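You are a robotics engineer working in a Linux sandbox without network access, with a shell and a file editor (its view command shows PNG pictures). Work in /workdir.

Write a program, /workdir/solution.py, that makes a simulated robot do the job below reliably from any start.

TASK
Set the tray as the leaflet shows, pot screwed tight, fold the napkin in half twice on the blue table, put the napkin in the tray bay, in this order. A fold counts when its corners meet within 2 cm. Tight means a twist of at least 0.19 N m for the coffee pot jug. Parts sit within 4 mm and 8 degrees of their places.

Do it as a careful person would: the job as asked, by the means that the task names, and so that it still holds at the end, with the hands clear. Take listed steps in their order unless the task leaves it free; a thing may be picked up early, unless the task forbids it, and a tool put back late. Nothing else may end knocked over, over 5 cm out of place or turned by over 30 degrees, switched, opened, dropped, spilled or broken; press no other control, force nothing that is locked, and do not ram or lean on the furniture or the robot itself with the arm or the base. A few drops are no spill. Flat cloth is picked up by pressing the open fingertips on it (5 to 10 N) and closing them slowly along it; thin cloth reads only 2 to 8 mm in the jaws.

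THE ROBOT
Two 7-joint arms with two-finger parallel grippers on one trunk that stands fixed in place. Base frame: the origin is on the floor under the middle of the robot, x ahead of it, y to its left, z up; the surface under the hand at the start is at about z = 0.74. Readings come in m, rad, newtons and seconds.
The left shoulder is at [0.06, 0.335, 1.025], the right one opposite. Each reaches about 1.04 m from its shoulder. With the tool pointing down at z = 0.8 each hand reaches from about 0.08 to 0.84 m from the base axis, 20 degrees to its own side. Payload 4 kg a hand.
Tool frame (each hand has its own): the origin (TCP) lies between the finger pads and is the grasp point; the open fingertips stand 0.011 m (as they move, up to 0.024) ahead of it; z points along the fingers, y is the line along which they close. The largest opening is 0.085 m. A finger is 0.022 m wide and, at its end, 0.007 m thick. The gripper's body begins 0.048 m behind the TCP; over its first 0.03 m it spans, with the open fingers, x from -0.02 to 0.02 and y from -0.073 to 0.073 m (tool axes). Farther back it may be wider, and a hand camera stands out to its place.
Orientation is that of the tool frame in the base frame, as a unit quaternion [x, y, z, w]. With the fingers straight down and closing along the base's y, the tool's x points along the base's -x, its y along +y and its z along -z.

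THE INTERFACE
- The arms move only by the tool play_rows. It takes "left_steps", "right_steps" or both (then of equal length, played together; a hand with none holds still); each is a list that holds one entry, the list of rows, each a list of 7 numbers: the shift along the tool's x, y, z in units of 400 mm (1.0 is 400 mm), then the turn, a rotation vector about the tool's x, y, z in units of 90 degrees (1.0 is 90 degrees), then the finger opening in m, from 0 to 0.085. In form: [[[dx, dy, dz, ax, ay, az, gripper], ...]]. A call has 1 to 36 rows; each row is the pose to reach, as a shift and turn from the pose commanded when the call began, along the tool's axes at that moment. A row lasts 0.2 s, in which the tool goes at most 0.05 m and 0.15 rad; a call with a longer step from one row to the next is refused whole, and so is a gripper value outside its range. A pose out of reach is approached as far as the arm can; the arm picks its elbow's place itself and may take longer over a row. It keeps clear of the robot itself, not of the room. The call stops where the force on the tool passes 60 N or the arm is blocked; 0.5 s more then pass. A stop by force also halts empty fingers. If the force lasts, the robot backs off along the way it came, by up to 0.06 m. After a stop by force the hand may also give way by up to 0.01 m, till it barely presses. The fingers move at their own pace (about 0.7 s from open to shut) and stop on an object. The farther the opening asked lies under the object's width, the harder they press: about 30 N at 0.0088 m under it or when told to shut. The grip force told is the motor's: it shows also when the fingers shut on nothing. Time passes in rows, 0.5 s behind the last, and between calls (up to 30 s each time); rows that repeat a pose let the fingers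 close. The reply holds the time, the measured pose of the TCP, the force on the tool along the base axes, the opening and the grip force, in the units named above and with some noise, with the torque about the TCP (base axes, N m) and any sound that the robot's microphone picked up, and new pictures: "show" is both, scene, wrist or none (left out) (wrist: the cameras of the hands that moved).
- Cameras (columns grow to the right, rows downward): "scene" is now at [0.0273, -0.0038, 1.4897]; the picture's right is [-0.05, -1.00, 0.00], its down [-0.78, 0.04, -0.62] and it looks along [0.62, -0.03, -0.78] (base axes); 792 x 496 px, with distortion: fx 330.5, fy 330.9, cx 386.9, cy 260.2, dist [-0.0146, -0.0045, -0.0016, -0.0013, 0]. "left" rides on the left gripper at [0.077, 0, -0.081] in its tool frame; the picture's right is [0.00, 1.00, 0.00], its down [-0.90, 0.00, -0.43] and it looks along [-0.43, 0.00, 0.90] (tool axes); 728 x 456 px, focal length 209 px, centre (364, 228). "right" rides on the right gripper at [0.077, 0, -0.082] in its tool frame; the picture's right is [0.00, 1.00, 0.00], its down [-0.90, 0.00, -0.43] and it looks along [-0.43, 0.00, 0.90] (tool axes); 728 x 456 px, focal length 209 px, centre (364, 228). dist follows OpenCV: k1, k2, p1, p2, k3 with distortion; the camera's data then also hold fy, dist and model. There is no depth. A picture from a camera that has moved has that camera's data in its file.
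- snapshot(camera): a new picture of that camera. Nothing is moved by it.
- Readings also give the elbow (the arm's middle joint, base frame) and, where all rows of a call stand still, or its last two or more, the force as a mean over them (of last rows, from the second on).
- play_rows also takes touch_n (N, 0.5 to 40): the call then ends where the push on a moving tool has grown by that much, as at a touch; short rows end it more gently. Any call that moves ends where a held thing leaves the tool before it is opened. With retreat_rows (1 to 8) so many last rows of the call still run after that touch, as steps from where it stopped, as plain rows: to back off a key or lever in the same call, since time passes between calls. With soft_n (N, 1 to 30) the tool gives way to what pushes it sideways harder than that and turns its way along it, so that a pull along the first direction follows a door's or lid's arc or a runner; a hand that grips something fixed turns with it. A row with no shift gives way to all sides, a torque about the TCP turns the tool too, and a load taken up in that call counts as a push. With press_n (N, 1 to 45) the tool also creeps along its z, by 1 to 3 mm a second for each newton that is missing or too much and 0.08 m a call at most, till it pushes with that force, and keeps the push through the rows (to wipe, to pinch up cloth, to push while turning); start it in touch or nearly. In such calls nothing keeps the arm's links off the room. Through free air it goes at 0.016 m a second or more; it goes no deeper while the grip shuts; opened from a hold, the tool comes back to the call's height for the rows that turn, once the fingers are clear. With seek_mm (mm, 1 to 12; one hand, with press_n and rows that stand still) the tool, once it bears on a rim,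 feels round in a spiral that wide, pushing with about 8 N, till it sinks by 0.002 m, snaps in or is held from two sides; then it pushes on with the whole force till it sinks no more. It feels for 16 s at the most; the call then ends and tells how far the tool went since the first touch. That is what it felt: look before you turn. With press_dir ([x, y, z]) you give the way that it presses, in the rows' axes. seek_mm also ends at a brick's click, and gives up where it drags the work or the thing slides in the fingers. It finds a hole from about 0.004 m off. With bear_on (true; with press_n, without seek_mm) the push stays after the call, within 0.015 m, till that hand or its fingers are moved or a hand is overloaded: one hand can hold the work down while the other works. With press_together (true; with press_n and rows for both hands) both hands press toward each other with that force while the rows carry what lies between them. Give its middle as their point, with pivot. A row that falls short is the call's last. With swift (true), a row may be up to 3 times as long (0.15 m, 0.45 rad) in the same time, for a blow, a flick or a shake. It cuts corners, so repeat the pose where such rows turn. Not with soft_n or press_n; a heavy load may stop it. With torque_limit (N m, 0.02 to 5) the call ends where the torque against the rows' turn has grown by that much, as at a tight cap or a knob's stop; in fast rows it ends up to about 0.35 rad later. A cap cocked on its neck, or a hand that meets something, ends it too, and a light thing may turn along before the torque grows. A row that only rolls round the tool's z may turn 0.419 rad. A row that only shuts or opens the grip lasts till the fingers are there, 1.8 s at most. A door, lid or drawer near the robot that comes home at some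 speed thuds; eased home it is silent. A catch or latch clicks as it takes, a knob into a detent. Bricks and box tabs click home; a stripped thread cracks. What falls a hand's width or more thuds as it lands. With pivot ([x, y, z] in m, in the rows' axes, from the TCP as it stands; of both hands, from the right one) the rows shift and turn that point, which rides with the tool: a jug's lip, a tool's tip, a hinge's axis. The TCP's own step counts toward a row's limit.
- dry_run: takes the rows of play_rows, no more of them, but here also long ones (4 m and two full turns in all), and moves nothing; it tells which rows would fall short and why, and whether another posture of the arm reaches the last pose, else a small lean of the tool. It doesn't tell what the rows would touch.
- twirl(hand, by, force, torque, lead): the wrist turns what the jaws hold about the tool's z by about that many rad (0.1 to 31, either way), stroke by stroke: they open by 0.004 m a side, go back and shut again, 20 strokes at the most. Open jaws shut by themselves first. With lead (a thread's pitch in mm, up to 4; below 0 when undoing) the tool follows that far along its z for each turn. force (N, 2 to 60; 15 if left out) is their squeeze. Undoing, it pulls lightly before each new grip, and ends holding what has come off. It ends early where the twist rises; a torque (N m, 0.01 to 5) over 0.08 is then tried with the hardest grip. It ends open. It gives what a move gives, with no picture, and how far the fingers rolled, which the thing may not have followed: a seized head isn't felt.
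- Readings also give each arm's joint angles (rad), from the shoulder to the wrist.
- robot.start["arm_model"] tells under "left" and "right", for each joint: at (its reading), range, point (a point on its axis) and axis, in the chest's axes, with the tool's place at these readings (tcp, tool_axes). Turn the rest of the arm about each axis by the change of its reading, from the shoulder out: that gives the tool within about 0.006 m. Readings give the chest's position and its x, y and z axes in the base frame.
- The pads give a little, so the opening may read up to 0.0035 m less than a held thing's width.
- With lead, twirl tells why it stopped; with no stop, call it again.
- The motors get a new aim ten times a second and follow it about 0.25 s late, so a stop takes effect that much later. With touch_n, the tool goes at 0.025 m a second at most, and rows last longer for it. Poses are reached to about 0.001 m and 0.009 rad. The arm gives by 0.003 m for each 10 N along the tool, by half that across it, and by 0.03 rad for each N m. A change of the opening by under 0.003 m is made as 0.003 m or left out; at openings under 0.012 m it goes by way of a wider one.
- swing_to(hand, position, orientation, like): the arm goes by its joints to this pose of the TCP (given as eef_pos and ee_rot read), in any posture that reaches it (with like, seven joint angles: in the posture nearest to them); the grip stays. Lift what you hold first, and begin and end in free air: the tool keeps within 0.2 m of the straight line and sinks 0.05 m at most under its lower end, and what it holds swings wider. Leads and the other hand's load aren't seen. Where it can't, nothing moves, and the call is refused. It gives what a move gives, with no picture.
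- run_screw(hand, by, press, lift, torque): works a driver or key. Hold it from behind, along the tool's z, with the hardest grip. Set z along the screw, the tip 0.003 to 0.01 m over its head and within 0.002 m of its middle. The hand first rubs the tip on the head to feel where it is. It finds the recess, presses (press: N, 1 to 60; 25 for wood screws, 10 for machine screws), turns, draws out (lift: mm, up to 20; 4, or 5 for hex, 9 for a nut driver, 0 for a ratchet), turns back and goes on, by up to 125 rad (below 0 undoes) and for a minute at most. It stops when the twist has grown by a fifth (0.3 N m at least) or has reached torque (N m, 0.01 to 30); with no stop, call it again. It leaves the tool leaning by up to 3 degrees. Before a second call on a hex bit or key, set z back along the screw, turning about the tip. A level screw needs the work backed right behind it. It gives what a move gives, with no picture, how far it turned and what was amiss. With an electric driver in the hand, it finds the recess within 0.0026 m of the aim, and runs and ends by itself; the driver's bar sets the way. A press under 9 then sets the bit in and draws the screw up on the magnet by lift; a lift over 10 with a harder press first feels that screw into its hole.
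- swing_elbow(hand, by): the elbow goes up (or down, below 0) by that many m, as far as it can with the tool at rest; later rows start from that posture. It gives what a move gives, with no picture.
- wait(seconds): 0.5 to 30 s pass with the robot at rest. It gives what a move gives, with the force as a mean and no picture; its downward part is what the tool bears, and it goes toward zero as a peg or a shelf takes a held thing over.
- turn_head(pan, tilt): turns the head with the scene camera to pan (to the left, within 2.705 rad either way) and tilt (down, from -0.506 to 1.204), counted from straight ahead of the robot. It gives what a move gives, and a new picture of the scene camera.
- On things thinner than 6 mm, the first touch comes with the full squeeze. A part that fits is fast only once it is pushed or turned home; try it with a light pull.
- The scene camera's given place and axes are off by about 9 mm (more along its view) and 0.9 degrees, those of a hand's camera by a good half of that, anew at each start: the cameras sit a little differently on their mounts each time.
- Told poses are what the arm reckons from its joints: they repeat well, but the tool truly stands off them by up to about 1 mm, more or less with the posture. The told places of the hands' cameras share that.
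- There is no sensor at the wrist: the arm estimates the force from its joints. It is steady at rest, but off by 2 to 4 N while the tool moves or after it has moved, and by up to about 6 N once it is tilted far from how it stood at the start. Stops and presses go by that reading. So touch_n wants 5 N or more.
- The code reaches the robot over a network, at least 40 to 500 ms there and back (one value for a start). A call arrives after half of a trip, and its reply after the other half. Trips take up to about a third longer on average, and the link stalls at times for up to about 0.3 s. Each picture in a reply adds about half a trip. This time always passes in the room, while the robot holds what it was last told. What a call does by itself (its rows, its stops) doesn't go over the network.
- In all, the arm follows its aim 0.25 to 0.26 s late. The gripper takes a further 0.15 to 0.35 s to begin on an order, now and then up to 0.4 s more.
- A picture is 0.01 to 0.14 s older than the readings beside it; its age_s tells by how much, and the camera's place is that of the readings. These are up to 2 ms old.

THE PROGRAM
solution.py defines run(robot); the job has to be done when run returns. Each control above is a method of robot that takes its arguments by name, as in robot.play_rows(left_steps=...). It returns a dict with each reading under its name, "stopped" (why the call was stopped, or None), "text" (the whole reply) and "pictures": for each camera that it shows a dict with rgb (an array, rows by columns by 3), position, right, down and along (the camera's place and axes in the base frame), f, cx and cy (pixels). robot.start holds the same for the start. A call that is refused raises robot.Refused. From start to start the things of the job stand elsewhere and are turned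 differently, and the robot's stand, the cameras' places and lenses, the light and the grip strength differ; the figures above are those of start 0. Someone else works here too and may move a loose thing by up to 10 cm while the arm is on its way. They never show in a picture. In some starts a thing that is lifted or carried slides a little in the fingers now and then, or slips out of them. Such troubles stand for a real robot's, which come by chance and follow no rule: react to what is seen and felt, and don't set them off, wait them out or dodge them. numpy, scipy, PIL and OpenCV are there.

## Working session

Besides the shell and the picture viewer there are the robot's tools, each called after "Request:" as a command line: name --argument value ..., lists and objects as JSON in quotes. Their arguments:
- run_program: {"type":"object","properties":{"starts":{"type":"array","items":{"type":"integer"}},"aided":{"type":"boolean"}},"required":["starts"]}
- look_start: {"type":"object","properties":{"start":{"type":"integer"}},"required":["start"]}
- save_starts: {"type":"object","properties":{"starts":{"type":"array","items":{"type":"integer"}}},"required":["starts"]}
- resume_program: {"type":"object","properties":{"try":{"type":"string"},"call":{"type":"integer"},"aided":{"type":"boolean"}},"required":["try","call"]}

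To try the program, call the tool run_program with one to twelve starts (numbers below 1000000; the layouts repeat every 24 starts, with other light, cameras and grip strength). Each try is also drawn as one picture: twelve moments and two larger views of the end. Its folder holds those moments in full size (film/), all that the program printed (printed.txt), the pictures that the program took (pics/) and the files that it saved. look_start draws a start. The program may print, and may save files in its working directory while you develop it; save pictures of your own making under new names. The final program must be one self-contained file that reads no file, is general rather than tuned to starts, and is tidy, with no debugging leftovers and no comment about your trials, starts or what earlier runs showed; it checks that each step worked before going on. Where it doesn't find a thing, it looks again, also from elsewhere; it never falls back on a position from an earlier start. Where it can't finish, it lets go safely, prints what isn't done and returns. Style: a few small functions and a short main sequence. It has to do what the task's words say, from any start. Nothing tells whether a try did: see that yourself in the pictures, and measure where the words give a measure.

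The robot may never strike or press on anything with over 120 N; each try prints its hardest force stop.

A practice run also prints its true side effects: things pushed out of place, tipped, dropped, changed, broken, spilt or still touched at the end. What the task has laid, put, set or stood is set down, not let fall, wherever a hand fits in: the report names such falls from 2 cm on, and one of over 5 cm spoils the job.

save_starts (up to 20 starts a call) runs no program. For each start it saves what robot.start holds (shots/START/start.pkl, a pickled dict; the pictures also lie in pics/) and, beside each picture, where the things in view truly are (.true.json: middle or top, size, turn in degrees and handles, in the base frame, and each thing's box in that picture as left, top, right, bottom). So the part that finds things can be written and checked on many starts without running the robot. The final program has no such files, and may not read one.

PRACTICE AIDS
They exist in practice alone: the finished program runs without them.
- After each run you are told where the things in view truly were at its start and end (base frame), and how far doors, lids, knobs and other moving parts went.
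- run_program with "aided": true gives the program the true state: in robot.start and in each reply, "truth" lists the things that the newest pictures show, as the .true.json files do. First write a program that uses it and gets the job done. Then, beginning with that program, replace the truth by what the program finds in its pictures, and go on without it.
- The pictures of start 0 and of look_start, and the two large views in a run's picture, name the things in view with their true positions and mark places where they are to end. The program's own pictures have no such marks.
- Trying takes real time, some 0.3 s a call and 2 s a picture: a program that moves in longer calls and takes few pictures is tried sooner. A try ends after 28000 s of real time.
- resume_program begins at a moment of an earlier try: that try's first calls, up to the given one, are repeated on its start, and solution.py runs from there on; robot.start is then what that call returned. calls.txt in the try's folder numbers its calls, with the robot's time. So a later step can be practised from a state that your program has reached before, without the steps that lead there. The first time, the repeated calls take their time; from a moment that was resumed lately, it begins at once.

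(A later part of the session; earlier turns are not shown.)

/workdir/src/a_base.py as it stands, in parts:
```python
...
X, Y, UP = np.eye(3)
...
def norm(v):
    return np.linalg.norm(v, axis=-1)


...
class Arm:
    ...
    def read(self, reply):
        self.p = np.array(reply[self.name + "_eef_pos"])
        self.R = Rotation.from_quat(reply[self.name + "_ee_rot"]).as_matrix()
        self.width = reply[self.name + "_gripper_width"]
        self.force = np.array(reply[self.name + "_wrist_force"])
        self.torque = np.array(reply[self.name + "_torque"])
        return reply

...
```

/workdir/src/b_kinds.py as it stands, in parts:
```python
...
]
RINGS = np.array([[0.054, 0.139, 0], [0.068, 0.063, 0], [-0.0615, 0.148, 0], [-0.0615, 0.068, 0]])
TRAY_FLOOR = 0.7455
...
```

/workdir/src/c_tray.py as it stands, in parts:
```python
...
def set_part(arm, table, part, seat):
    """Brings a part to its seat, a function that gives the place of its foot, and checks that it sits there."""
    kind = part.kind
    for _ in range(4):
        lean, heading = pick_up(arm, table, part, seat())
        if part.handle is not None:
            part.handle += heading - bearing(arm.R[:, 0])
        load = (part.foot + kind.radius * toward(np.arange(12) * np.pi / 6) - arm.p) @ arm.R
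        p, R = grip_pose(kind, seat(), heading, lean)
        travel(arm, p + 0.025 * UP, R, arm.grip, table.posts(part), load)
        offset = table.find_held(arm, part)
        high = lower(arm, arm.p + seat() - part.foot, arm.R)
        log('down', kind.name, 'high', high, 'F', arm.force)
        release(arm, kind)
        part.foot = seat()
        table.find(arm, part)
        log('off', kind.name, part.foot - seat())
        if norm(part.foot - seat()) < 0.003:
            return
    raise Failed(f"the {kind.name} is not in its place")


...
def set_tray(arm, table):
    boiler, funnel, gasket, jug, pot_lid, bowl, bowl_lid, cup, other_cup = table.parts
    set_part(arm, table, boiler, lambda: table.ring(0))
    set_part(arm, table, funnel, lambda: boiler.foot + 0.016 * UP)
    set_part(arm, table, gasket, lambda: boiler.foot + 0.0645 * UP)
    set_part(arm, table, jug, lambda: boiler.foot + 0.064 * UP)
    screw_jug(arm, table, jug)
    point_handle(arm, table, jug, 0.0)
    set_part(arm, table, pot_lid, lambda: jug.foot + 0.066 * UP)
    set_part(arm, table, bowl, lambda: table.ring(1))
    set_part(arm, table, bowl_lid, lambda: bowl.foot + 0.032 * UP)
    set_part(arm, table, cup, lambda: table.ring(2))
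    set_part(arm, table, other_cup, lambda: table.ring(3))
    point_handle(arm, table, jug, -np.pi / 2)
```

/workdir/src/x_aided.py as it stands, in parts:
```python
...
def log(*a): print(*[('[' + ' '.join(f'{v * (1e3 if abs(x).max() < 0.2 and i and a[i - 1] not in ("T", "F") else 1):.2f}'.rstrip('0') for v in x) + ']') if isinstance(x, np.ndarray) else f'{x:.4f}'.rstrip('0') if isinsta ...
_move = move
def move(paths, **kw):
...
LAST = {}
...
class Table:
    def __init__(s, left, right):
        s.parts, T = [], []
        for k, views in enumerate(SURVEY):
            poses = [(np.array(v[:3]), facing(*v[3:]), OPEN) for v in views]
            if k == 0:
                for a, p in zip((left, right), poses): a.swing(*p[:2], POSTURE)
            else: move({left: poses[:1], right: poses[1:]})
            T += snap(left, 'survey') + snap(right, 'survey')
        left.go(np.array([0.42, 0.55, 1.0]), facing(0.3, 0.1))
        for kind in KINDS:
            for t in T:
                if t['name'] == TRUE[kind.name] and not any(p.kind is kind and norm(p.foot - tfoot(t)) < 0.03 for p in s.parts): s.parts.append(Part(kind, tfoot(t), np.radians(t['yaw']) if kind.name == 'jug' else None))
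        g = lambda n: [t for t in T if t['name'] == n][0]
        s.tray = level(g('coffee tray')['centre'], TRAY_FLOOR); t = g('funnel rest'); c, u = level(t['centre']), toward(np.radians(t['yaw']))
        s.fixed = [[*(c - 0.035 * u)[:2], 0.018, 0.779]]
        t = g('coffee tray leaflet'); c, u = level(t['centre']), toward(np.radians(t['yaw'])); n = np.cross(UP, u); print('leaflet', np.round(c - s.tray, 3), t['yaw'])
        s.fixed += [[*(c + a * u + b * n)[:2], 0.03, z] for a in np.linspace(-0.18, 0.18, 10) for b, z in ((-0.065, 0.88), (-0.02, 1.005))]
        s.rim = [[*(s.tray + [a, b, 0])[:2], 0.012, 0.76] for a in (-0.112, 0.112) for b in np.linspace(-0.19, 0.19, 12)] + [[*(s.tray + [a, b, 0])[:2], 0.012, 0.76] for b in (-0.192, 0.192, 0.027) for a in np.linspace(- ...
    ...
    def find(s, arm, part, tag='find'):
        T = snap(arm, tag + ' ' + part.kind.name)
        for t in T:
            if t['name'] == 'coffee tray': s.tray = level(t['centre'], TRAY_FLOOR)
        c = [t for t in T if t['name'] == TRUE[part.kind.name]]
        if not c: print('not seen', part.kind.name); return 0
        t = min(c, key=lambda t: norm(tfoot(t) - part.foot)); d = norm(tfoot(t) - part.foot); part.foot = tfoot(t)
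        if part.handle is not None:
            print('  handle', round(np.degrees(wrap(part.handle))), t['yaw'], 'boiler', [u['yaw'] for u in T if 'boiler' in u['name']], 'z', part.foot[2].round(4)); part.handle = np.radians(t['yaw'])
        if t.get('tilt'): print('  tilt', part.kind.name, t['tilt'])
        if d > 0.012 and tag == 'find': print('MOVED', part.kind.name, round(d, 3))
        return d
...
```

Request:
run_program --starts '[0,2,10,13]' --aided true

```text
start 0: the program crashed; ended at 231 s after 112 calls; force stops 0; side effects: cafe jug is still touched; picture: runs/038_start0/film.png
truly, at the start (base frame, m): coffee pot boiler middle [0.812, 0.027, 0.772], turned -70.0 degrees; coffee funnel middle [0.53, -0.155, 0.779], turned -90.0 degrees; filter gasket middle [0.53, -0.225, 0.762], turned -90.0 degrees; coffee pot lid middle [0.706, 0.012, 0.757], turned -91.0 degrees; demitasse middle [0.522, -0.329, 0.762], turned 122.0 degrees; demitasse middle [0.596, -0.519, 0.762], turned -87.0 degrees; blue sugar bowl middle [0.537, 0.089, 0.758], turned -120.0 degrees; sugar bowl lid middle [0.626, 0.066, 0.755], turned -86.0 degrees; coffee pot jug middle [0.532, -0.05, 0.775], turned 90.0 degrees; napkin middle [0.713, 0.273, 0.74], its own corners [[0.57, 0.443, 0.741], [0.545, 0.141, 0.741], [0.847, 0.11, 0.741], [0.872, 0.411, 0.742]], 100% lying open; blue table top [0.815, 0.0, 0.74], turned -90.0 degrees; tray bay top [0.72, -0.332, 0.745], turned -90.0 degrees; funnel rest middle [0.53, -0.19, 0.759], turned -90.0 degrees; coffee tray middle [0.72, -0.25, 0.75], turned -90.0 degrees
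truly, at the end (base frame, m): coffee pot boiler middle [0.773, -0.112, 0.778], turned -80.0 degrees; coffee pot lid middle [0.706, 0.012, 0.757], turned -91.0 degrees; demitasse middle [0.522, -0.329, 0.762], turned 122.0 degrees; demitasse middle [0.596, -0.519, 0.762], turned -87.0 degrees; blue sugar bowl middle [0.537, 0.089, 0.758], turned -120.0 degrees; sugar bowl lid middle [0.626, 0.066, 0.755], turned -86.0 degrees; coffee pot jug middle [0.773, -0.101, 0.838], turned 90.0 degrees; napkin middle [0.713, 0.273, 0.74], its own corners [[0.57, 0.443, 0.741], [0.545, 0.141, 0.741], [0.847, 0.11, 0.741], [0.872, 0.411, 0.742]], 100% lying open; blue table top [0.815, 0.0, 0.74], turned -90.0 degrees; tray bay top [0.72, -0.332, 0.745], turned -90.0 degrees; coffee tray middle [0.72, -0.25, 0.75], turned -90.0 degrees; coffee tray leaflet middle [1.025, -0.111, 0.873], turned -99.0 degrees; funnel rest middle [0.53, -0.19, 0.759], turned -90.0 degrees
0.11 -0.03]
stroke 0.25 0.3895 -0.9367 True w 0.0716 F [0.7 1. 2.4] T [0.04 0.04 0.06]
stroke 0.25 1.1528 -1.7 True w 0.0729 F [-0.6 0. 1.7] T [0.04 -0.09 0.]
stroke 0.25 0.9099 -1.4571 True w 0.0716 F [0. -0.5 -0.2] T [-0.09 0. 0.08]
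stroke 0.25 1.1528 -1.7 True w 0.0729 F [-0.6 0.6 1.3] T [0.03 0.07 0.06]
stroke 0.25 0.9099 -1.4571 True w 0.0719 F [1. -1.3 2.5] T [0. 0.08 0.14]
stroke 0.25 1.1528 -1.7 True w 0.0729 F [0.2 0.8 1.5] T [-0.05 -0.09 -0.01]
stroke 0.25 0.8752 -1.4224 True w 0.0713 F [-0.5 0.6 0.1] T [-0.02 -0.15 0.18]
stroke 0.25 1.1528 -0.1929 True w 0.0729 F [-1.6 -1.7 4.6] T [0.05 0.07 0.09]
  handle 87 90.0 boiler [-80.0] z 0.803
Traceback (most recent call last):
  File "solution.py", line 443, in run
    try: set_tray(right, table)
         ~~~~~~~~^^^^^^^^^^^^^^
  File "solution.py", line 368, in set_tray
    screw_jug(arm, table, jug)
    ~~~~~~~~~^^^^^^^^^^^^^^^^^
  File "solution.py", line 350, in screw_jug
    spin_jug(arm, jug, -0.85, posts, deep=DEEP, press_n=PRESS)
    ~~~~~~~~^^^^^^^^^^^^^^^^^^^^^^^^^^^^^^^^^^^^^^^^^^^^^^^^^^
  File "solution.py", line 337, in spin_jug
    log('pressed', arm.force, arm.torque, arm.p - at(heading, -deep, 0)[0], arm.width)
    ~~~^^^^^^^^^^^^^^^^^^^^^^^^^^^^^^^^^^^^^^^^^^^^^^^^^^^^^^^^^^^^^^^^^^^^^^^^^^^^^^^
  File "solution.py", line 382, in log
    def log(*a): print(*[('[' + ' '.join(f'{v * (1e3 if abs(x).max() < 0.2 and i and a[i - 1] not in ("T", "F") else 1):.2f}'.rstrip('0') for v in x) + ']') if isinstance(x, np.ndarray) else f'{x:.4f}'.rstrip('0') if isinstance(x, float) else x for i, x in enumerate(a)])
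                                ~~~~~~~~^^^^^^^^^^^^^^^^^^^^^^^^^^^^^^^^^^^^^^^^^^^^^^^^^^^^^^^^^^^^^^^^^^^^^^^^^^^^^^^^^^^^^^^^^^^^^^^^^^^^^^^^^^^^^
  File "solution.py", line 382, in <genexpr>
    def log(*a): print(*[('[' + ' '.join(f'{v * (1e3 if abs(x).max() < 0.2 and i and a[i - 1] not in ("T", "F") else 1):.2f}'.rstrip('0') for v in x) + ']') if isinstance(x, np.ndarray) else f'{x:.4f}'.rstrip('0') if isinstance(x, float) else x for i, x in enumerate(a)])
                                                                                     ^^^^^^^^^^^^^^^^^^^^^^^^^^
ValueError: The truth value of an array with more than one element is ambiguous. Use a.any() or a.all()

start 2: the program ran to its end; ended at 144 s after 96 calls; force stops 0; side effects: none; picture: runs/038_start2/film.png
truly, at the start (base frame, m): coffee pot boiler middle [0.703, 0.123, 0.772], turned -106.0 degrees; coffee funnel middle [0.445, -0.117, 0.765], turned -4.0 degrees; filter gasket middle [0.41, -0.194, 0.762], turned -89.0 degrees; coffee pot lid middle [0.6, 0.07, 0.757], turned -90.0 degrees; demitasse middle [0.424, -0.275, 0.762], turned -94.0 degrees; demitasse middle [0.419, -0.346, 0.762], turned -2.0 degrees; blue sugar bowl middle [0.447, 0.119, 0.758], turned -54.0 degrees; sugar bowl lid middle [0.522, 0.14, 0.755], turned -95.0 degrees; coffee pot jug middle [0.422, 0.011, 0.775], turned -155.0 degrees; napkin middle [0.539, 0.376, 0.74], its own corners [[0.402, 0.551, 0.741], [0.366, 0.251, 0.741], [0.667, 0.208, 0.741], [0.703, 0.508, 0.742]], 100% lying open; blue table top [0.715, 0.05, 0.74], turned -90.0 degrees; tray bay top [0.62, -0.282, 0.745], turned -90.0 degrees; funnel rest middle [0.41, -0.159, 0.759], turned -89.0 degrees; coffee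 tray middle [0.62, -0.2, 0.75], turned -90.0 degrees
truly, at the end (base frame, m): coffee pot boiler middle [0.672, -0.062, 0.778], turned -126.0 degrees; coffee funnel middle [0.672, -0.063, 0.787], turned -4.0 degrees; coffee pot lid middle [0.6, 0.07, 0.757], turned -90.0 degrees; demitasse middle [0.424, -0.275, 0.762], turned -94.0 degrees; demitasse middle [0.419, -0.346, 0.762], turned -2.0 degrees; blue sugar bowl middle [0.447, 0.119, 0.758], turned -54.0 degrees; sugar bowl lid middle [0.522, 0.14, 0.755], turned -95.0 degrees; coffee pot jug middle [0.662, -0.063, 0.843], turned -175.0 degrees; napkin middle [0.539, 0.376, 0.74], its own corners [[0.402, 0.551, 0.741], [0.366, 0.251, 0.741], [0.667, 0.208, 0.741], [0.703, 0.508, 0.742]], 100% lying open; blue table top [0.715, 0.05, 0.74], turned -90.0 degrees; tray bay top [0.62, -0.282, 0.745], turned -90.0 degrees; coffee tray middle [0.62, -0.2, 0.75], turned -90.0 degrees; funnel rest middle [0.41, -0.159, 0.759], turned -89.0 degrees; coffee tray leaflet middle [0.889, -0.183, 0.873], turned -89.0 degrees
leaflet [ 0.269  0.017 -0.746] -89.0
grip boiler lean 0.3 h 0.6981 0.3491 w 0.0007
  tilt boiler 1
held boiler [0.03 0.42 -0.08] w 0.0007
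down boiler high 0.0024 F [-3.1 -0.7 0.1]
  tilt boiler 1
off boiler [-2. -1. 1.5]
grip funnel lean 0.2 h 0.3491 0.3491 w 0.0001
held funnel [-1.16 -0.02 -1.32] w 0.0001
down funnel high 0.002 F [-0.7 0.4 1.]
  tilt funnel 1
off funnel [0. 0. -0.5]
grip gasket lean 0.2 h 0.8727 0.3491 w -0.002
  tilt gasket 2
held gasket [-0.2 0.3 -0.65] w -0.002
down gasket high -0.0016 F [-1.8 -1.2 2.8]
  tilt gasket 1
off gasket [1. 0. -1.5]
  handle -155 -155.0 boiler [-126.0] z 0.74
grip jug lean 0.2 h 0.6981 0.3491 w -0.0026
  handle -175 -175.0 boiler [-126.0] z 0.835
held jug [-0.46 0.45 -0.52] w -0.0026
down jug high -0.0032 F [-2.6 1.2 1.3]
  handle -175 -174.0 boiler [-126.0] z 0.808
off jug [-1.05 0.05 -3.]
  handle -174 -174.0 boiler [-126.0] z 0.808
grip jug lean 0.2 h 0.3491 0.3491 w -0.0023
  handle -174 -174.0 boiler [-126.0] z 0.835
held jug [0.08 0.25 -0.98] w -0.0023
down jug high -0.0029 F [-2. 1.6 -2.2]
  handle -174 -174.0 boiler [-126.0] z 0.808
off jug [-0.05 0.05 -3.]
  handle -174 -174.0 boiler [-126.0] z 0.808
grip jug lean 0.2 h 0.3491 0.3491 w -0.0026
  handle -174 -175.0 boiler [-126.0] z 0.835
  tilt jug 1
held jug [0.27 0.37 -0.86] w -0.0026
down jug high -0.0033 F [-1.4 -0.1 -1.3]
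  handle -175 -175.0 boiler [-126.0] z 0.808
off jug [-0.04 -1.13 -3.]
  handle -175 -175.0 boiler [-126.0] z 0.808
grip jug lean 0.2 h 0.3491 0.3491 w -0.0026
  handle -175 -175.0 boiler [-126.0] z 0.835
held jug [0.92 0.29 -0.71] w -0.0026
down jug high -0.0025 F [-2.5 0.7 -0.9]
  handle -175 -175.0 boiler [-126.0] z 0.808
off jug [-0.04 -0.13 -3.]
FAILED the jug is not in its place

start 10: the program crashed; ended at 199 s after 89 calls; force stops 0; side effects: cafe jug is still touched; picture: runs/038_start10/film.png
truly, at the start (base frame, m): coffee pot boiler middle [0.891, -0.11, 0.772], turned -92.0 degrees; coffee funnel middle [0.482, -0.268, 0.779], turned -85.0 degrees; filter gasket middle [0.488, -0.338, 0.762], turned -85.0 degrees; coffee pot lid middle [0.698, -0.054, 0.757], turned -78.0 degrees; demitasse middle [0.488, -0.432, 0.762], turned -109.0 degrees; demitasse middle [0.472, -0.583, 0.762], turned 137.0 degrees; blue sugar bowl middle [0.481, -0.033, 0.758], turned -105.0 degrees; sugar bowl lid middle [0.615, -0.082, 0.755], turned -90.0 degrees; coffee pot jug middle [0.473, -0.139, 0.775], turned -22.0 degrees; napkin middle [0.696, 0.169, 0.74], its own corners [[0.542, 0.329, 0.741], [0.537, 0.027, 0.741], [0.84, 0.015, 0.741], [0.846, 0.317, 0.742]], 100% lying open; blue table top [0.765, -0.1, 0.74], turned -90.0 degrees; tray bay top [0.67, -0.432, 0.745], turned -90.0 degrees; funnel rest middle [0.485, -0.303, 0.759], turned -85.0 degrees; coffee tray middle [0.67, -0.35, 0.75], turned -90.0 degrees
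truly, at the end (base frame, m): coffee pot boiler middle [0.722, -0.213, 0.778], turned -87.0 degrees; coffee pot lid middle [0.698, -0.054, 0.757], turned -78.0 degrees; demitasse middle [0.488, -0.432, 0.762], turned -109.0 degrees; blue sugar bowl middle [0.481, -0.033, 0.758], turned -105.0 degrees; sugar bowl lid middle [0.615, -0.082, 0.755], turned -90.0 degrees; coffee pot jug middle [0.732, -0.216, 0.838], turned -17.0 degrees; napkin middle [0.696, 0.169, 0.74], its own corners [[0.542, 0.329, 0.741], [0.537, 0.027, 0.741], [0.84, 0.015, 0.741], [0.846, 0.317, 0.742]], 100% lying open; blue table top [0.765, -0.1, 0.74], turned -90.0 degrees; tray bay top [0.67, -0.432, 0.745], turned -90.0 degrees; coffee tray middle [0.67, -0.35, 0.75], turned -90.0 degrees; coffee tray leaflet middle [0.912, -0.403, 0.873], turned -88.0 degrees; funnel rest middle [0.485, -0.303, 0.759], turned -85.0 degrees
2 -33.0 boiler [-71.0] z 0.833
held jug [-0.24 -0.61 -0.85] w -0.002
down jug high -0.0022 F [-0.9 -2.1 3.]
  handle -33 -33.0 boiler [-71.0] z 0.808
off jug [-0.39 0.45 -2.]
stroke 0. 0.3069 -1.3224 True w 0.0722 F [1.5 -0.3 2.6] T [0.13 0.1 -0.13]
stroke 0. 1.3845 -2.4 True w 0.0722 F [0.6 -2.3 1.5] T [0.3 0.08 -0.03]
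stroke 0. 1.3845 -2.4 True w 0.0729 F [-0.2 -0.7 4.9] T [0.08 0.1 0.05]
stroke 0. 0.4539 -1.4694 True w 0.0722 F [1.9 0.4 3.1] T [-0.18 0.17 0.02]
stroke 0. 1.3845 -2.4 True w 0.0722 F [1.5 -1.2 1.1] T [0.01 0.21 0.07]
stroke 0. 1.3845 -2.2745 True w 0.0729 F [0.8 -2. 3.3] T [0.43 0. -0.09]
  handle -16 -17.0 boiler [-87.0] z 0.803
Traceback (most recent call last):
  File "solution.py", line 443, in run
    try: set_tray(right, table)
         ~~~~~~~~^^^^^^^^^^^^^^
  File "solution.py", line 368, in set_tray
    screw_jug(arm, table, jug)
    ~~~~~~~~~^^^^^^^^^^^^^^^^^
  File "solution.py", line 350, in screw_jug
    spin_jug(arm, jug, -0.85, posts, deep=DEEP, press_n=PRESS)
    ~~~~~~~~^^^^^^^^^^^^^^^^^^^^^^^^^^^^^^^^^^^^^^^^^^^^^^^^^^
  File "solution.py", line 337, in spin_jug
    log('pressed', arm.force, arm.torque, arm.p - at(heading, -deep, 0)[0], arm.width)
    ~~~^^^^^^^^^^^^^^^^^^^^^^^^^^^^^^^^^^^^^^^^^^^^^^^^^^^^^^^^^^^^^^^^^^^^^^^^^^^^^^^
  File "solution.py", line 382, in log
    def log(*a): print(*[('[' + ' '.join(f'{v * (1e3 if abs(x).max() < 0.2 and i and a[i - 1] not in ("T", "F") else 1):.2f}'.rstrip('0') for v in x) + ']') if isinstance(x, np.ndarray) else f'{x:.4f}'.rstrip('0') if isinstance(x, float) else x for i, x in enumerate(a)])
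                                ~~~~~~~~^^^^^^^^^^^^^^^^^^^^^^^^^^^^^^^^^^^^^^^^^^^^^^^^^^^^^^^^^^^^^^^^^^^^^^^^^^^^^^^^^^^^^^^^^^^^^^^^^^^^^^^^^^^^^
  File "solution.py", line 382, in <genexpr>
    def log(*a): print(*[('[' + ' '.join(f'{v * (1e3 if abs(x).max() < 0.2 and i and a[i - 1] not in ("T", "F") else 1):.2f}'.rstrip('0') for v in x) + ']') if isinstance(x, np.ndarray) else f'{x:.4f}'.rstrip('0') if isinstance(x, float) else x for i, x in enumerate(a)])
                                                                                     ^^^^^^^^^^^^^^^^^^^^^^^^^^
ValueError: The truth value of an array with more than one element is ambiguous. Use a.any() or a.all()

start 13: the program crashed; ended at 192 s after 101 calls; force stops 0; side effects: cafe jug is still touched; picture: runs/038_start13/film.png
truly, at the start (base frame, m): coffee pot boiler middle [0.866, 0.107, 0.772], turned -4.0 degrees; coffee funnel middle [0.534, -0.102, 0.779], turned -82.0 degrees; filter gasket middle [0.544, -0.171, 0.762], turned -82.0 degrees; coffee pot lid middle [0.736, 0.082, 0.757], turned 8.0 degrees; demitasse middle [0.548, -0.308, 0.762], turned -48.0 degrees; demitasse middle [0.496, -0.399, 0.762], turned 75.0 degrees; blue sugar bowl middle [0.546, 0.134, 0.758], turned -94.0 degrees; sugar bowl lid middle [0.653, 0.122, 0.755], turned -79.0 degrees; coffee pot jug middle [0.55, 0.006, 0.775], turned 91.0 degrees; napkin middle [0.732, 0.372, 0.74], its own corners [[0.537, 0.477, 0.741], [0.625, 0.188, 0.741], [0.917, 0.271, 0.741], [0.829, 0.56, 0.742]], 100% lying open; blue table top [0.815, 0.05, 0.74], turned -90.0 degrees; tray bay top [0.72, -0.282, 0.745], turned -90.0 degrees; funnel rest middle [0.539, -0.136, 0.759], turned -82.0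 degrees; coffee tray middle [0.72, -0.2, 0.75], turned -90.0 degrees
truly, at the end (base frame, m): coffee pot boiler middle [0.772, -0.063, 0.778], turned -62.0 degrees; coffee pot lid middle [0.736, 0.082, 0.757], turned 8.0 degrees; demitasse middle [0.548, -0.308, 0.762], turned -48.0 degrees; demitasse middle [0.496, -0.399, 0.762], turned 75.0 degrees; blue sugar bowl middle [0.546, 0.134, 0.758], turned -94.0 degrees; sugar bowl lid middle [0.653, 0.122, 0.755], turned -79.0 degrees; coffee pot jug middle [0.774, -0.053, 0.838], turned 83.0 degrees; napkin middle [0.732, 0.372, 0.74], its own corners [[0.537, 0.477, 0.741], [0.625, 0.188, 0.741], [0.917, 0.271, 0.741], [0.829, 0.56, 0.742]], 100% lying open; blue table top [0.815, 0.05, 0.74], turned -90.0 degrees; tray bay top [0.72, -0.282, 0.745], turned -90.0 degrees; coffee tray middle [0.72, -0.2, 0.75], turned -90.0 degrees; funnel rest middle [0.539, -0.136, 0.759], turned -82.0 degrees; coffee tray leaflet middle [1.028, -0.25, 0.873], turned -95.0 degrees
0.26 0.35 0.09]
stroke 0.35 0.2373 -0.7714 True w 0.0721 F [-0.7 -2.8 4.5] T [0.04 0.31 0.14]
stroke 0.35 1.2658 -1.8 True w 0.0728 F [1.2 0.2 4.3] T [0.25 0.43 0.]
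stroke 0.35 0.825 -1.3592 True w 0.0721 F [2.4 0.3 4.1] T [0.02 0.33 0.11]
stroke 0.35 1.2658 -1.8 True w 0.0728 F [-0.5 -0.2 1.] T [0.12 0.24 0.08]
stroke 0.35 0.7883 -1.3224 True w 0.0721 F [0.9 -2.4 2.5] T [0.25 0.36 0.18]
stroke 0.35 1.2658 -1.8 True w 0.0728 F [1.7 0.7 3.1] T [0.2 0.46 0.12]
stroke 0.35 0.825 -1.3592 True w 0.0724 F [0.6 -1.6 0.5] T [0.04 0.19 0.15]
stroke 0.35 1.2658 -0.2541 True w 0.0724 F [0.6 -1.8 2.6] T [0.37 0.11 0.25]
  handle 84 82.0 boiler [-62.0] z 0.803
Traceback (most recent call last):
  File "solution.py", line 443, in run
    try: set_tray(right, table)
         ~~~~~~~~^^^^^^^^^^^^^^
  File "solution.py", line 368, in set_tray
    screw_jug(arm, table, jug)
    ~~~~~~~~~^^^^^^^^^^^^^^^^^
  File "solution.py", line 350, in screw_jug
    spin_jug(arm, jug, -0.85, posts, deep=DEEP, press_n=PRESS)
    ~~~~~~~~^^^^^^^^^^^^^^^^^^^^^^^^^^^^^^^^^^^^^^^^^^^^^^^^^^
  File "solution.py", line 337, in spin_jug
    log('pressed', arm.force, arm.torque, arm.p - at(heading, -deep, 0)[0], arm.width)
    ~~~^^^^^^^^^^^^^^^^^^^^^^^^^^^^^^^^^^^^^^^^^^^^^^^^^^^^^^^^^^^^^^^^^^^^^^^^^^^^^^^
  File "solution.py", line 382, in log
    def log(*a): print(*[('[' + ' '.join(f'{v * (1e3 if abs(x).max() < 0.2 and i and a[i - 1] not in ("T", "F") else 1):.2f}'.rstrip('0') for v in x) + ']') if isinstance(x, np.ndarray) else f'{x:.4f}'.rstrip('0') if isinstance(x, float) else x for i, x in enumerate(a)])
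                                ~~~~~~~~^^^^^^^^^^^^^^^^^^^^^^^^^^^^^^^^^^^^^^^^^^^^^^^^^^^^^^^^^^^^^^^^^^^^^^^^^^^^^^^^^^^^^^^^^^^^^^^^^^^^^^^^^^^^^
  File "solution.py", line 382, in <genexpr>
    def log(*a): print(*[('[' + ' '.join(f'{v * (1e3 if abs(x).max() < 0.2 and i and a[i - 1] not in ("T", "F") else 1):.2f}'.rstrip('0') for v in x) + ']') if isinstance(x, np.ndarray) else f'{x:.4f}'.rstrip('0') if isinstance(x, float) else x for i, x in enumerate(a)])
                                                                                     ^^^^^^^^^^^^^^^^^^^^^^^^^^
ValueError: The truth value of an array with more than one element is ambiguous. Use a.any() or a.all()
```

```bash
cd /workdir; python - <<'E'
s=open('src/x_aided.py').read()
a=s.index('def log('); b=s.index('_move = move')
s=s[:a]+'''def fmt(x):
    if isinstance(x, np.ndarray): return '[' + ' '.join(f'{v:.4g}' for v in np.round(x * 1e3 if abs(x).max() < 0.03 else x, 2)) + ']'
    return f'{round(x, 4):.4g}' if isinstance(x, float) else str(x)
def log(*a): open('log.txt', 'a').write(f"{LAST['r']['time']:.0f} " + ' '.join(map(fmt, a)) + '\\n')
'''+s[b:]
s=s.replace("print('  handle'","log('  handle'").replace("print('  tilt'","log('  tilt'").replace("print('leaflet'","log('leaflet'")
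open('src/x_aided.py','w').write(s)
s=open('src/c_tray.py').read()
s=s.replace("boiler.foot + 0.064 * UP","boiler.foot + 0.062 * UP").replace("if norm(part.foot - seat()) < 0.003:","if norm((part.foot - seat()) * [1, 1, 0.6]) < 0.003:").replace("0.0645 * UP","0.0635 * UP")
open('src/c_tray.py','w').write(s)
s=open('src/b_kinds.py').read()
s=s.replace("[0.054, 0.139, 0]","[0.0525, 0.1375, 0]")
open('src/b_kinds.py','w').write(s)
E
cat src/a_base.py src/b_kinds.py src/c_tray.py src/x_aided.py > solution.py; python -c "import solution"
```

```text
(no output)
```

Request:
run_program --starts '[0,2,10,13,3,9]' --aided true

```text
start 0: the program ran to its end; ended at 359 s after 179 calls; force stops 0; side effects: none; picture: runs/039_start0/film.png
truly, at the start (base frame, m): coffee pot boiler middle [0.812, 0.027, 0.772], turned -70.0 degrees; coffee funnel middle [0.53, -0.155, 0.779], turned -90.0 degrees; filter gasket middle [0.53, -0.225, 0.762], turned -90.0 degrees; coffee pot lid middle [0.706, 0.012, 0.757], turned -91.0 degrees; demitasse middle [0.522, -0.329, 0.762], turned 122.0 degrees; demitasse middle [0.596, -0.519, 0.762], turned -87.0 degrees; blue sugar bowl middle [0.537, 0.089, 0.758], turned -120.0 degrees; sugar bowl lid middle [0.626, 0.066, 0.755], turned -86.0 degrees; coffee pot jug middle [0.532, -0.05, 0.775], turned 90.0 degrees; napkin middle [0.713, 0.273, 0.74], its own corners [[0.57, 0.443, 0.741], [0.545, 0.141, 0.741], [0.847, 0.11, 0.741], [0.872, 0.411, 0.742]], 100% lying open; blue table top [0.815, 0.0, 0.74], turned -90.0 degrees; tray bay top [0.72, -0.332, 0.745], turned -90.0 degrees; funnel rest middle [0.53, -0.19, 0.759], turned -90.0 degrees; coffee tray middle [0.72, -0.25, 0.75], turned -90.0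 degrees
truly, at the end (base frame, m): coffee pot boiler middle [0.773, -0.111, 0.778], turned 124.0 degrees; coffee pot lid middle [0.773, -0.111, 0.884], turned 169.0 degrees; demitasse middle [0.658, -0.102, 0.768], turned 153.0 degrees; demitasse middle [0.658, -0.182, 0.768], turned -28.0 degrees; blue sugar bowl middle [0.787, -0.187, 0.764], turned -100.0 degrees; sugar bowl lid middle [0.787, -0.188, 0.79], turned -65.0 degrees; coffee pot jug middle [0.774, -0.121, 0.838], turned -86.0 degrees; napkin middle [0.713, 0.273, 0.74], its own corners [[0.57, 0.443, 0.741], [0.545, 0.141, 0.741], [0.847, 0.11, 0.741], [0.872, 0.411, 0.742]], 100% lying open; blue table top [0.815, 0.0, 0.74], turned -90.0 degrees; tray bay top [0.72, -0.332, 0.745], turned -90.0 degrees; coffee tray middle [0.72, -0.25, 0.75], turned -90.0 degrees; funnel rest middle [0.53, -0.19, 0.759], turned -90.0 degrees; coffee tray leaflet middle [1.025, -0.111, 0.873], turned -99.0 degrees
NOT OK [('right', array([-0.001, -0.001, -0.018]))] None [array([ 0.24,  1.04, -0.16,  0.75,  0.15,  1.11, -0.05])]

start 2: the program ran to its end; ended at 362 s after 190 calls; force stops 0; side effects: none; picture: runs/039_start2/film.png
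truly, at the start (base frame, m): coffee pot boiler middle [0.703, 0.123, 0.772], turned -106.0 degrees; coffee funnel middle [0.445, -0.117, 0.765], turned -4.0 degrees; filter gasket middle [0.41, -0.194, 0.762], turned -89.0 degrees; coffee pot lid middle [0.6, 0.07, 0.757], turned -90.0 degrees; demitasse middle [0.424, -0.275, 0.762], turned -94.0 degrees; demitasse middle [0.419, -0.346, 0.762], turned -2.0 degrees; blue sugar bowl middle [0.447, 0.119, 0.758], turned -54.0 degrees; sugar bowl lid middle [0.522, 0.14, 0.755], turned -95.0 degrees; coffee pot jug middle [0.422, 0.011, 0.775], turned -155.0 degrees; napkin middle [0.539, 0.376, 0.74], its own corners [[0.402, 0.551, 0.741], [0.366, 0.251, 0.741], [0.667, 0.208, 0.741], [0.703, 0.508, 0.742]], 100% lying open; blue table top [0.715, 0.05, 0.74], turned -90.0 degrees; tray bay top [0.62, -0.282, 0.745], turned -90.0 degrees; funnel rest middle [0.41, -0.159, 0.759], turned -89.0 degrees; coffee tray middle [0.62, -0.2, 0.75], turned -90.0 degrees
truly, at the end (base frame, m): coffee pot boiler middle [0.673, -0.063, 0.778], turned -128.0 degrees; coffee funnel middle [0.672, -0.063, 0.787], turned -68.0 degrees; filter gasket middle [0.672, -0.062, 0.812], turned 164.0 degrees; coffee pot lid middle [0.763, 0.178, 0.757], turned -159.0 degrees; demitasse middle [0.558, -0.051, 0.768], turned -114.0 degrees; demitasse middle [0.559, -0.132, 0.768], turned 68.0 degrees; blue sugar bowl middle [0.687, -0.137, 0.764], turned -33.0 degrees; sugar bowl lid middle [0.688, -0.137, 0.79], turned -135.0 degrees; coffee pot jug middle [0.786, 0.095, 0.769], turned -60.0 degrees; napkin middle [0.539, 0.376, 0.74], its own corners [[0.402, 0.551, 0.741], [0.366, 0.251, 0.741], [0.667, 0.208, 0.741], [0.703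, 0.508, 0.742]], 100% lying open; blue table top [0.715, 0.05, 0.74], turned -90.0 degrees; tray bay top [0.62, -0.282, 0.745], turned -90.0 degrees; coffee tray middle [0.62, -0.2, 0.75], turned -90.0 degrees; coffee tray leaflet middle [0.89, -0.183, 0.873], turned -89.0 degrees; funnel rest middle [0.407, -0.164, 0.759], turned -88.0 degrees
NOT OK [('right', array([-0.177,  0.057, -0.003]))] stopped in row 6 (right hand): the held thing left the tool; the commanded pose is now the measured one [array([ 0.28,  0.63, -0.58,  1.61,  0.48,  0.84, -0.42])]
MOVED jug 0.223
NOT OK [('right', array([ 0.003, -0.002,  0.008]))] None [array([ 0.24,  1.07, -0.58,  0.72,  0.51,  1.44,  0.66])]
NOT OK [('right', array([-0.001,  0.007,  0.008]))] None [array([ 0.32,  1.02, -0.26,  0.74,  0.21,  1.38, -1.27])]
NOT OK [('right', array([-0.001, -0.006, -0.017]))] None [array([ 0.34,  1.03, -0.25,  0.68,  0.21,  1.46, -1.27])]
MOVED jug 0.174
NOT OK [('right', array([-0.001, -0.004, -0.01 ]))] None [array([ 0.71,  1.26,  0.1 ,  0.53,  0.3 ,  1.12, -1.09])]
NOT OK [('right', array([-0.003,  0.001, -0.012]))] None [array([ 0.26,  1.25, -0.61,  0.65,  0.29,  0.99,  0.74])]
MOVED jug 0.021
NOT OK [('right', array([ 0.   , -0.001, -0.002]))] stopped in row 4 (right hand): the held thing left the tool; the commanded pose is now the measured one [array([ 0.25,  1.2 , -0.49,  0.87,  0.13,  0.62,  0.61])]
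MOVED jug 0.022

start 10: the program ran to its end; ended at 333 s after 167 calls; force stops 0; side effects: none; picture: runs/039_start10/film.png
truly, at the start (base frame, m): coffee pot boiler middle [0.891, -0.11, 0.772], turned -92.0 degrees; coffee funnel middle [0.482, -0.268, 0.779], turned -85.0 degrees; filter gasket middle [0.488, -0.338, 0.762], turned -85.0 degrees; coffee pot lid middle [0.698, -0.054, 0.757], turned -78.0 degrees; demitasse middle [0.488, -0.432, 0.762], turned -109.0 degrees; demitasse middle [0.472, -0.583, 0.762], turned 137.0 degrees; blue sugar bowl middle [0.481, -0.033, 0.758], turned -105.0 degrees; sugar bowl lid middle [0.615, -0.082, 0.755], turned -90.0 degrees; coffee pot jug middle [0.473, -0.139, 0.775], turned -22.0 degrees; napkin middle [0.696, 0.169, 0.74], its own corners [[0.542, 0.329, 0.741], [0.537, 0.027, 0.741], [0.84, 0.015, 0.741], [0.846, 0.317, 0.742]], 100% lying open; blue table top [0.765, -0.1, 0.74], turned -90.0 degrees; tray bay top [0.67, -0.432, 0.745], turned -90.0 degrees; funnel rest middle [0.485, -0.303, 0.759], turned -85.0 degrees; coffee tray middle [0.67, -0.35, 0.75], turned -90.0 degrees
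truly, at the end (base frame, m): coffee pot boiler middle [0.721, -0.212, 0.778], turned -39.0 degrees; coffee pot lid middle [0.722, -0.212, 0.884], turned -87.0 degrees; demitasse middle [0.488, -0.432, 0.762], turned -109.0 degrees; demitasse middle [0.472, -0.583, 0.762], turned 137.0 degrees; blue sugar bowl middle [0.736, -0.287, 0.764], turned -97.0 degrees; sugar bowl lid middle [0.736, -0.287, 0.79], turned -60.0 degrees; coffee pot jug middle [0.732, -0.212, 0.838], turned 0.0 degrees; napkin middle [0.696, 0.169, 0.74], its own corners [[0.542, 0.329, 0.741], [0.537, 0.027, 0.741], [0.84, 0.015, 0.741], [0.846, 0.317, 0.742]], 100% lying open; blue table top [0.765, -0.1, 0.74], turned -90.0 degrees; tray bay top [0.67, -0.432, 0.745], turned -90.0 degrees; coffee tray middle [0.67, -0.35, 0.75], turned -90.0 degrees; funnel rest middle [0.485, -0.303, 0.759], turned -85.0 degrees; coffee tray leaflet middle [0.912, -0.403, 0.873], turned -88.0 degrees
NOT OK [('right', array([-0.   , -0.003, -0.016]))] None [array([ 0.08,  1.07, -0.34,  0.68,  0.31,  1.43, -0.5 ])]
FAILED the bowl lid is not in its place

start 13: the program ran to its end; ended at 320 s after 179 calls; force stops 0; side effects: none; picture: runs/039_start13/film.png
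truly, at the start (base frame, m): coffee pot boiler middle [0.866, 0.107, 0.772], turned -4.0 degrees; coffee funnel middle [0.534, -0.102, 0.779], turned -82.0 degrees; filter gasket middle [0.544, -0.171, 0.762], turned -82.0 degrees; coffee pot lid middle [0.736, 0.082, 0.757], turned 8.0 degrees; demitasse middle [0.548, -0.308, 0.762], turned -48.0 degrees; demitasse middle [0.496, -0.399, 0.762], turned 75.0 degrees; blue sugar bowl middle [0.546, 0.134, 0.758], turned -94.0 degrees; sugar bowl lid middle [0.653, 0.122, 0.755], turned -79.0 degrees; coffee pot jug middle [0.55, 0.006, 0.775], turned 91.0 degrees; napkin middle [0.732, 0.372, 0.74], its own corners [[0.537, 0.477, 0.741], [0.625, 0.188, 0.741], [0.917, 0.271, 0.741], [0.829, 0.56, 0.742]], 100% lying open; blue table top [0.815, 0.05, 0.74], turned -90.0 degrees; tray bay top [0.72, -0.282, 0.745], turned -90.0 degrees; funnel rest middle [0.539, -0.136, 0.759], turned -82.0 degrees; coffee tray middle [0.72, -0.2, 0.75], turned -90.0 degrees
truly, at the end (base frame, m): coffee pot boiler middle [0.773, -0.062, 0.778], turned -169.0 degrees; coffee pot lid middle [0.773, -0.062, 0.884], turned -92.0 degrees; demitasse middle [0.659, -0.052, 0.768], turned -18.0 degrees; demitasse middle [0.658, -0.132, 0.768], turned 125.0 degrees; blue sugar bowl middle [0.787, -0.137, 0.764], turned -85.0 degrees; sugar bowl lid middle [0.788, -0.137, 0.79], turned -60.0 degrees; coffee pot jug middle [0.774, -0.072, 0.838], turned -85.0 degrees; napkin middle [0.732, 0.372, 0.74], its own corners [[0.537, 0.477, 0.741], [0.625, 0.188, 0.741], [0.917, 0.271, 0.741], [0.829, 0.56, 0.742]], 100% lying open; blue table top [0.815, 0.05, 0.74], turned -90.0 degrees; tray bay top [0.72, -0.282, 0.745], turned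 -90.0 degrees; coffee tray middle [0.72, -0.2, 0.75], turned -90.0 degrees; funnel rest middle [0.539, -0.136, 0.759], turned -82.0 degrees; coffee tray leaflet middle [1.028, -0.25, 0.873], turned -95.0 degrees
NOT OK [('right', array([-0.003, -0.001, -0.019]))] None [array([ 0.31,  1.  , -0.11,  0.87,  0.1 ,  0.93,  0.02])]

start 3: the program ran to its end; ended at 337 s after 175 calls; force stops 0; side effects: none; picture: runs/039_start3/film.png
truly, at the start (base frame, m): coffee pot boiler middle [0.829, -0.126, 0.772], turned -115.0 degrees; coffee funnel middle [0.52, -0.388, 0.779], turned -96.0 degrees; filter gasket middle [0.512, -0.458, 0.762], turned -96.0 degrees; coffee pot lid middle [0.722, -0.093, 0.757], turned -93.0 degrees; demitasse middle [0.642, -0.683, 0.762], turned 11.0 degrees; demitasse middle [0.537, -0.553, 0.762], turned 161.0 degrees; blue sugar bowl middle [0.548, -0.074, 0.758], turned -85.0 degrees; sugar bowl lid middle [0.624, -0.128, 0.755], turned -107.0 degrees; coffee pot jug middle [0.529, -0.2, 0.775], turned 96.0 degrees; napkin middle [0.678, 0.186, 0.74], its own corners [[0.57, 0.38, 0.741], [0.487, 0.089, 0.741], [0.778, 0.0, 0.741], [0.86, 0.291, 0.742]], 100% lying open; blue table top [0.815, -0.15, 0.74], turned -90.0 degrees; tray bay top [0.72, -0.482, 0.745], turned -90.0 degrees; funnel rest middle [0.516, -0.423, 0.759], turned -96.0 degrees; coffee tray middle [0.72, -0.4, 0.75], turned -90.0 degrees
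truly, at the end (base frame, m): coffee pot boiler middle [0.772, -0.262, 0.778], turned 91.0 degrees; coffee pot lid middle [0.772, -0.262, 0.884], turned 168.0 degrees; demitasse middle [0.658, -0.252, 0.768], turned 40.0 degrees; demitasse middle [0.658, -0.333, 0.768], turned -140.0 degrees; blue sugar bowl middle [0.787, -0.336, 0.764], turned -67.0 degrees; sugar bowl lid middle [0.787, -0.336, 0.79], turned -67.0 degrees; coffee pot jug middle [0.772, -0.272, 0.838], turned -89.0 degrees; napkin middle [0.678, 0.186, 0.74], its own corners [[0.57, 0.38, 0.741], [0.487, 0.089, 0.741], [0.778, 0.0, 0.741], [0.86, 0.291, 0.742]], 100% lying open; blue table top [0.815, -0.15, 0.74], turned -90.0 degrees; tray bay top [0.72, -0.482, 0.745], turned -90.0 degrees; coffee tray middle [0.72, -0.4, 0.75], turned -90.0 degrees; funnel rest middle [0.516, -0.423, 0.759], turned -96.0 degrees; coffee tray leaflet middle [0.999, -0.43, 0.873], turned -102.0 degrees
NOT OK [('right', array([-0.003,  0.   , -0.019]))] None [array([ 0.05,  1.09, -0.15,  0.61,  0.13,  1.35,  0.07])]

start 9: the program ran to its end; ended at 318 s after 168 calls; force stops 0; side effects: none; picture: runs/039_start9/film.png
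truly, at the start (base frame, m): coffee pot boiler middle [0.831, 0.083, 0.772], turned 160.0 degrees; coffee funnel middle [0.455, -0.442, 0.765], turned -136.0 degrees; filter gasket middle [0.478, -0.179, 0.762], turned -86.0 degrees; coffee pot lid middle [0.708, 0.081, 0.757], turned -99.0 degrees; demitasse middle [0.455, -0.279, 0.762], turned -72.0 degrees; demitasse middle [0.503, -0.361, 0.762], turned -79.0 degrees; blue sugar bowl middle [0.556, 0.132, 0.758], turned -89.0 degrees; sugar bowl lid middle [0.607, 0.037, 0.755], turned 84.0 degrees; coffee pot jug middle [0.479, 0.002, 0.775], turned 90.0 degrees; napkin middle [0.669, 0.37, 0.74], its own corners [[0.477, 0.481, 0.741], [0.556, 0.189, 0.741], [0.85, 0.263, 0.741], [0.772, 0.554, 0.742]], 100% lying open; blue table top [0.765, 0.05, 0.74], turned -90.0 degrees; tray bay top [0.67, -0.282, 0.745], turned -90.0 degrees; funnel rest middle [0.476, -0.144, 0.759], turned -86.0 degrees; coffee tray middle [0.67, -0.2, 0.75], turned -90.0 degrees
truly, at the end (base frame, m): coffee pot boiler middle [0.721, -0.061, 0.778], turned 81.0 degrees; coffee pot lid middle [0.72, -0.061, 0.884], turned -109.0 degrees; demitasse middle [0.455, -0.279, 0.762], turned -72.0 degrees; demitasse middle [0.503, -0.361, 0.762], turned -79.0 degrees; blue sugar bowl middle [0.737, -0.136, 0.769], turned -152.0 degrees; sugar bowl lid middle [0.61, 0.036, 0.755], turned 83.0 degrees; coffee pot jug middle [0.731, -0.061, 0.838], turned 1.0 degrees; napkin middle [0.669, 0.37, 0.74], its own corners [[0.477, 0.481, 0.741], [0.556, 0.189, 0.741], [0.85, 0.263, 0.741], [0.772, 0.554, 0.742]], 100% lying open; blue table top [0.765, 0.05, 0.74], turned -90.0 degrees; tray bay top [0.67, -0.282, 0.745], turned -90.0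 degrees; coffee tray middle [0.67, -0.2, 0.75], turned -90.0 degrees; funnel rest middle [0.476, -0.144, 0.759], turned -86.0 degrees; coffee tray leaflet middle [0.954, -0.218, 0.873], turned -97.0 degrees
NOT OK [('right', array([-0.002, -0.002, -0.016]))] None [array([ 0.32,  1.1 , -0.22,  0.6 ,  0.2 ,  1.36, -0.01])]
NOT OK [('right', array([-0.182,  0.269,  0.138]))] stopped in row 5 (right hand): the held thing left the tool; the commanded pose is now the measured one [array([ 0.64,  0.75, -0.23,  1.14,  0.22,  0.97, -0.19])]
MOVED sugar bowl 0.246
FAILED the sugar bowl is not in its place
```

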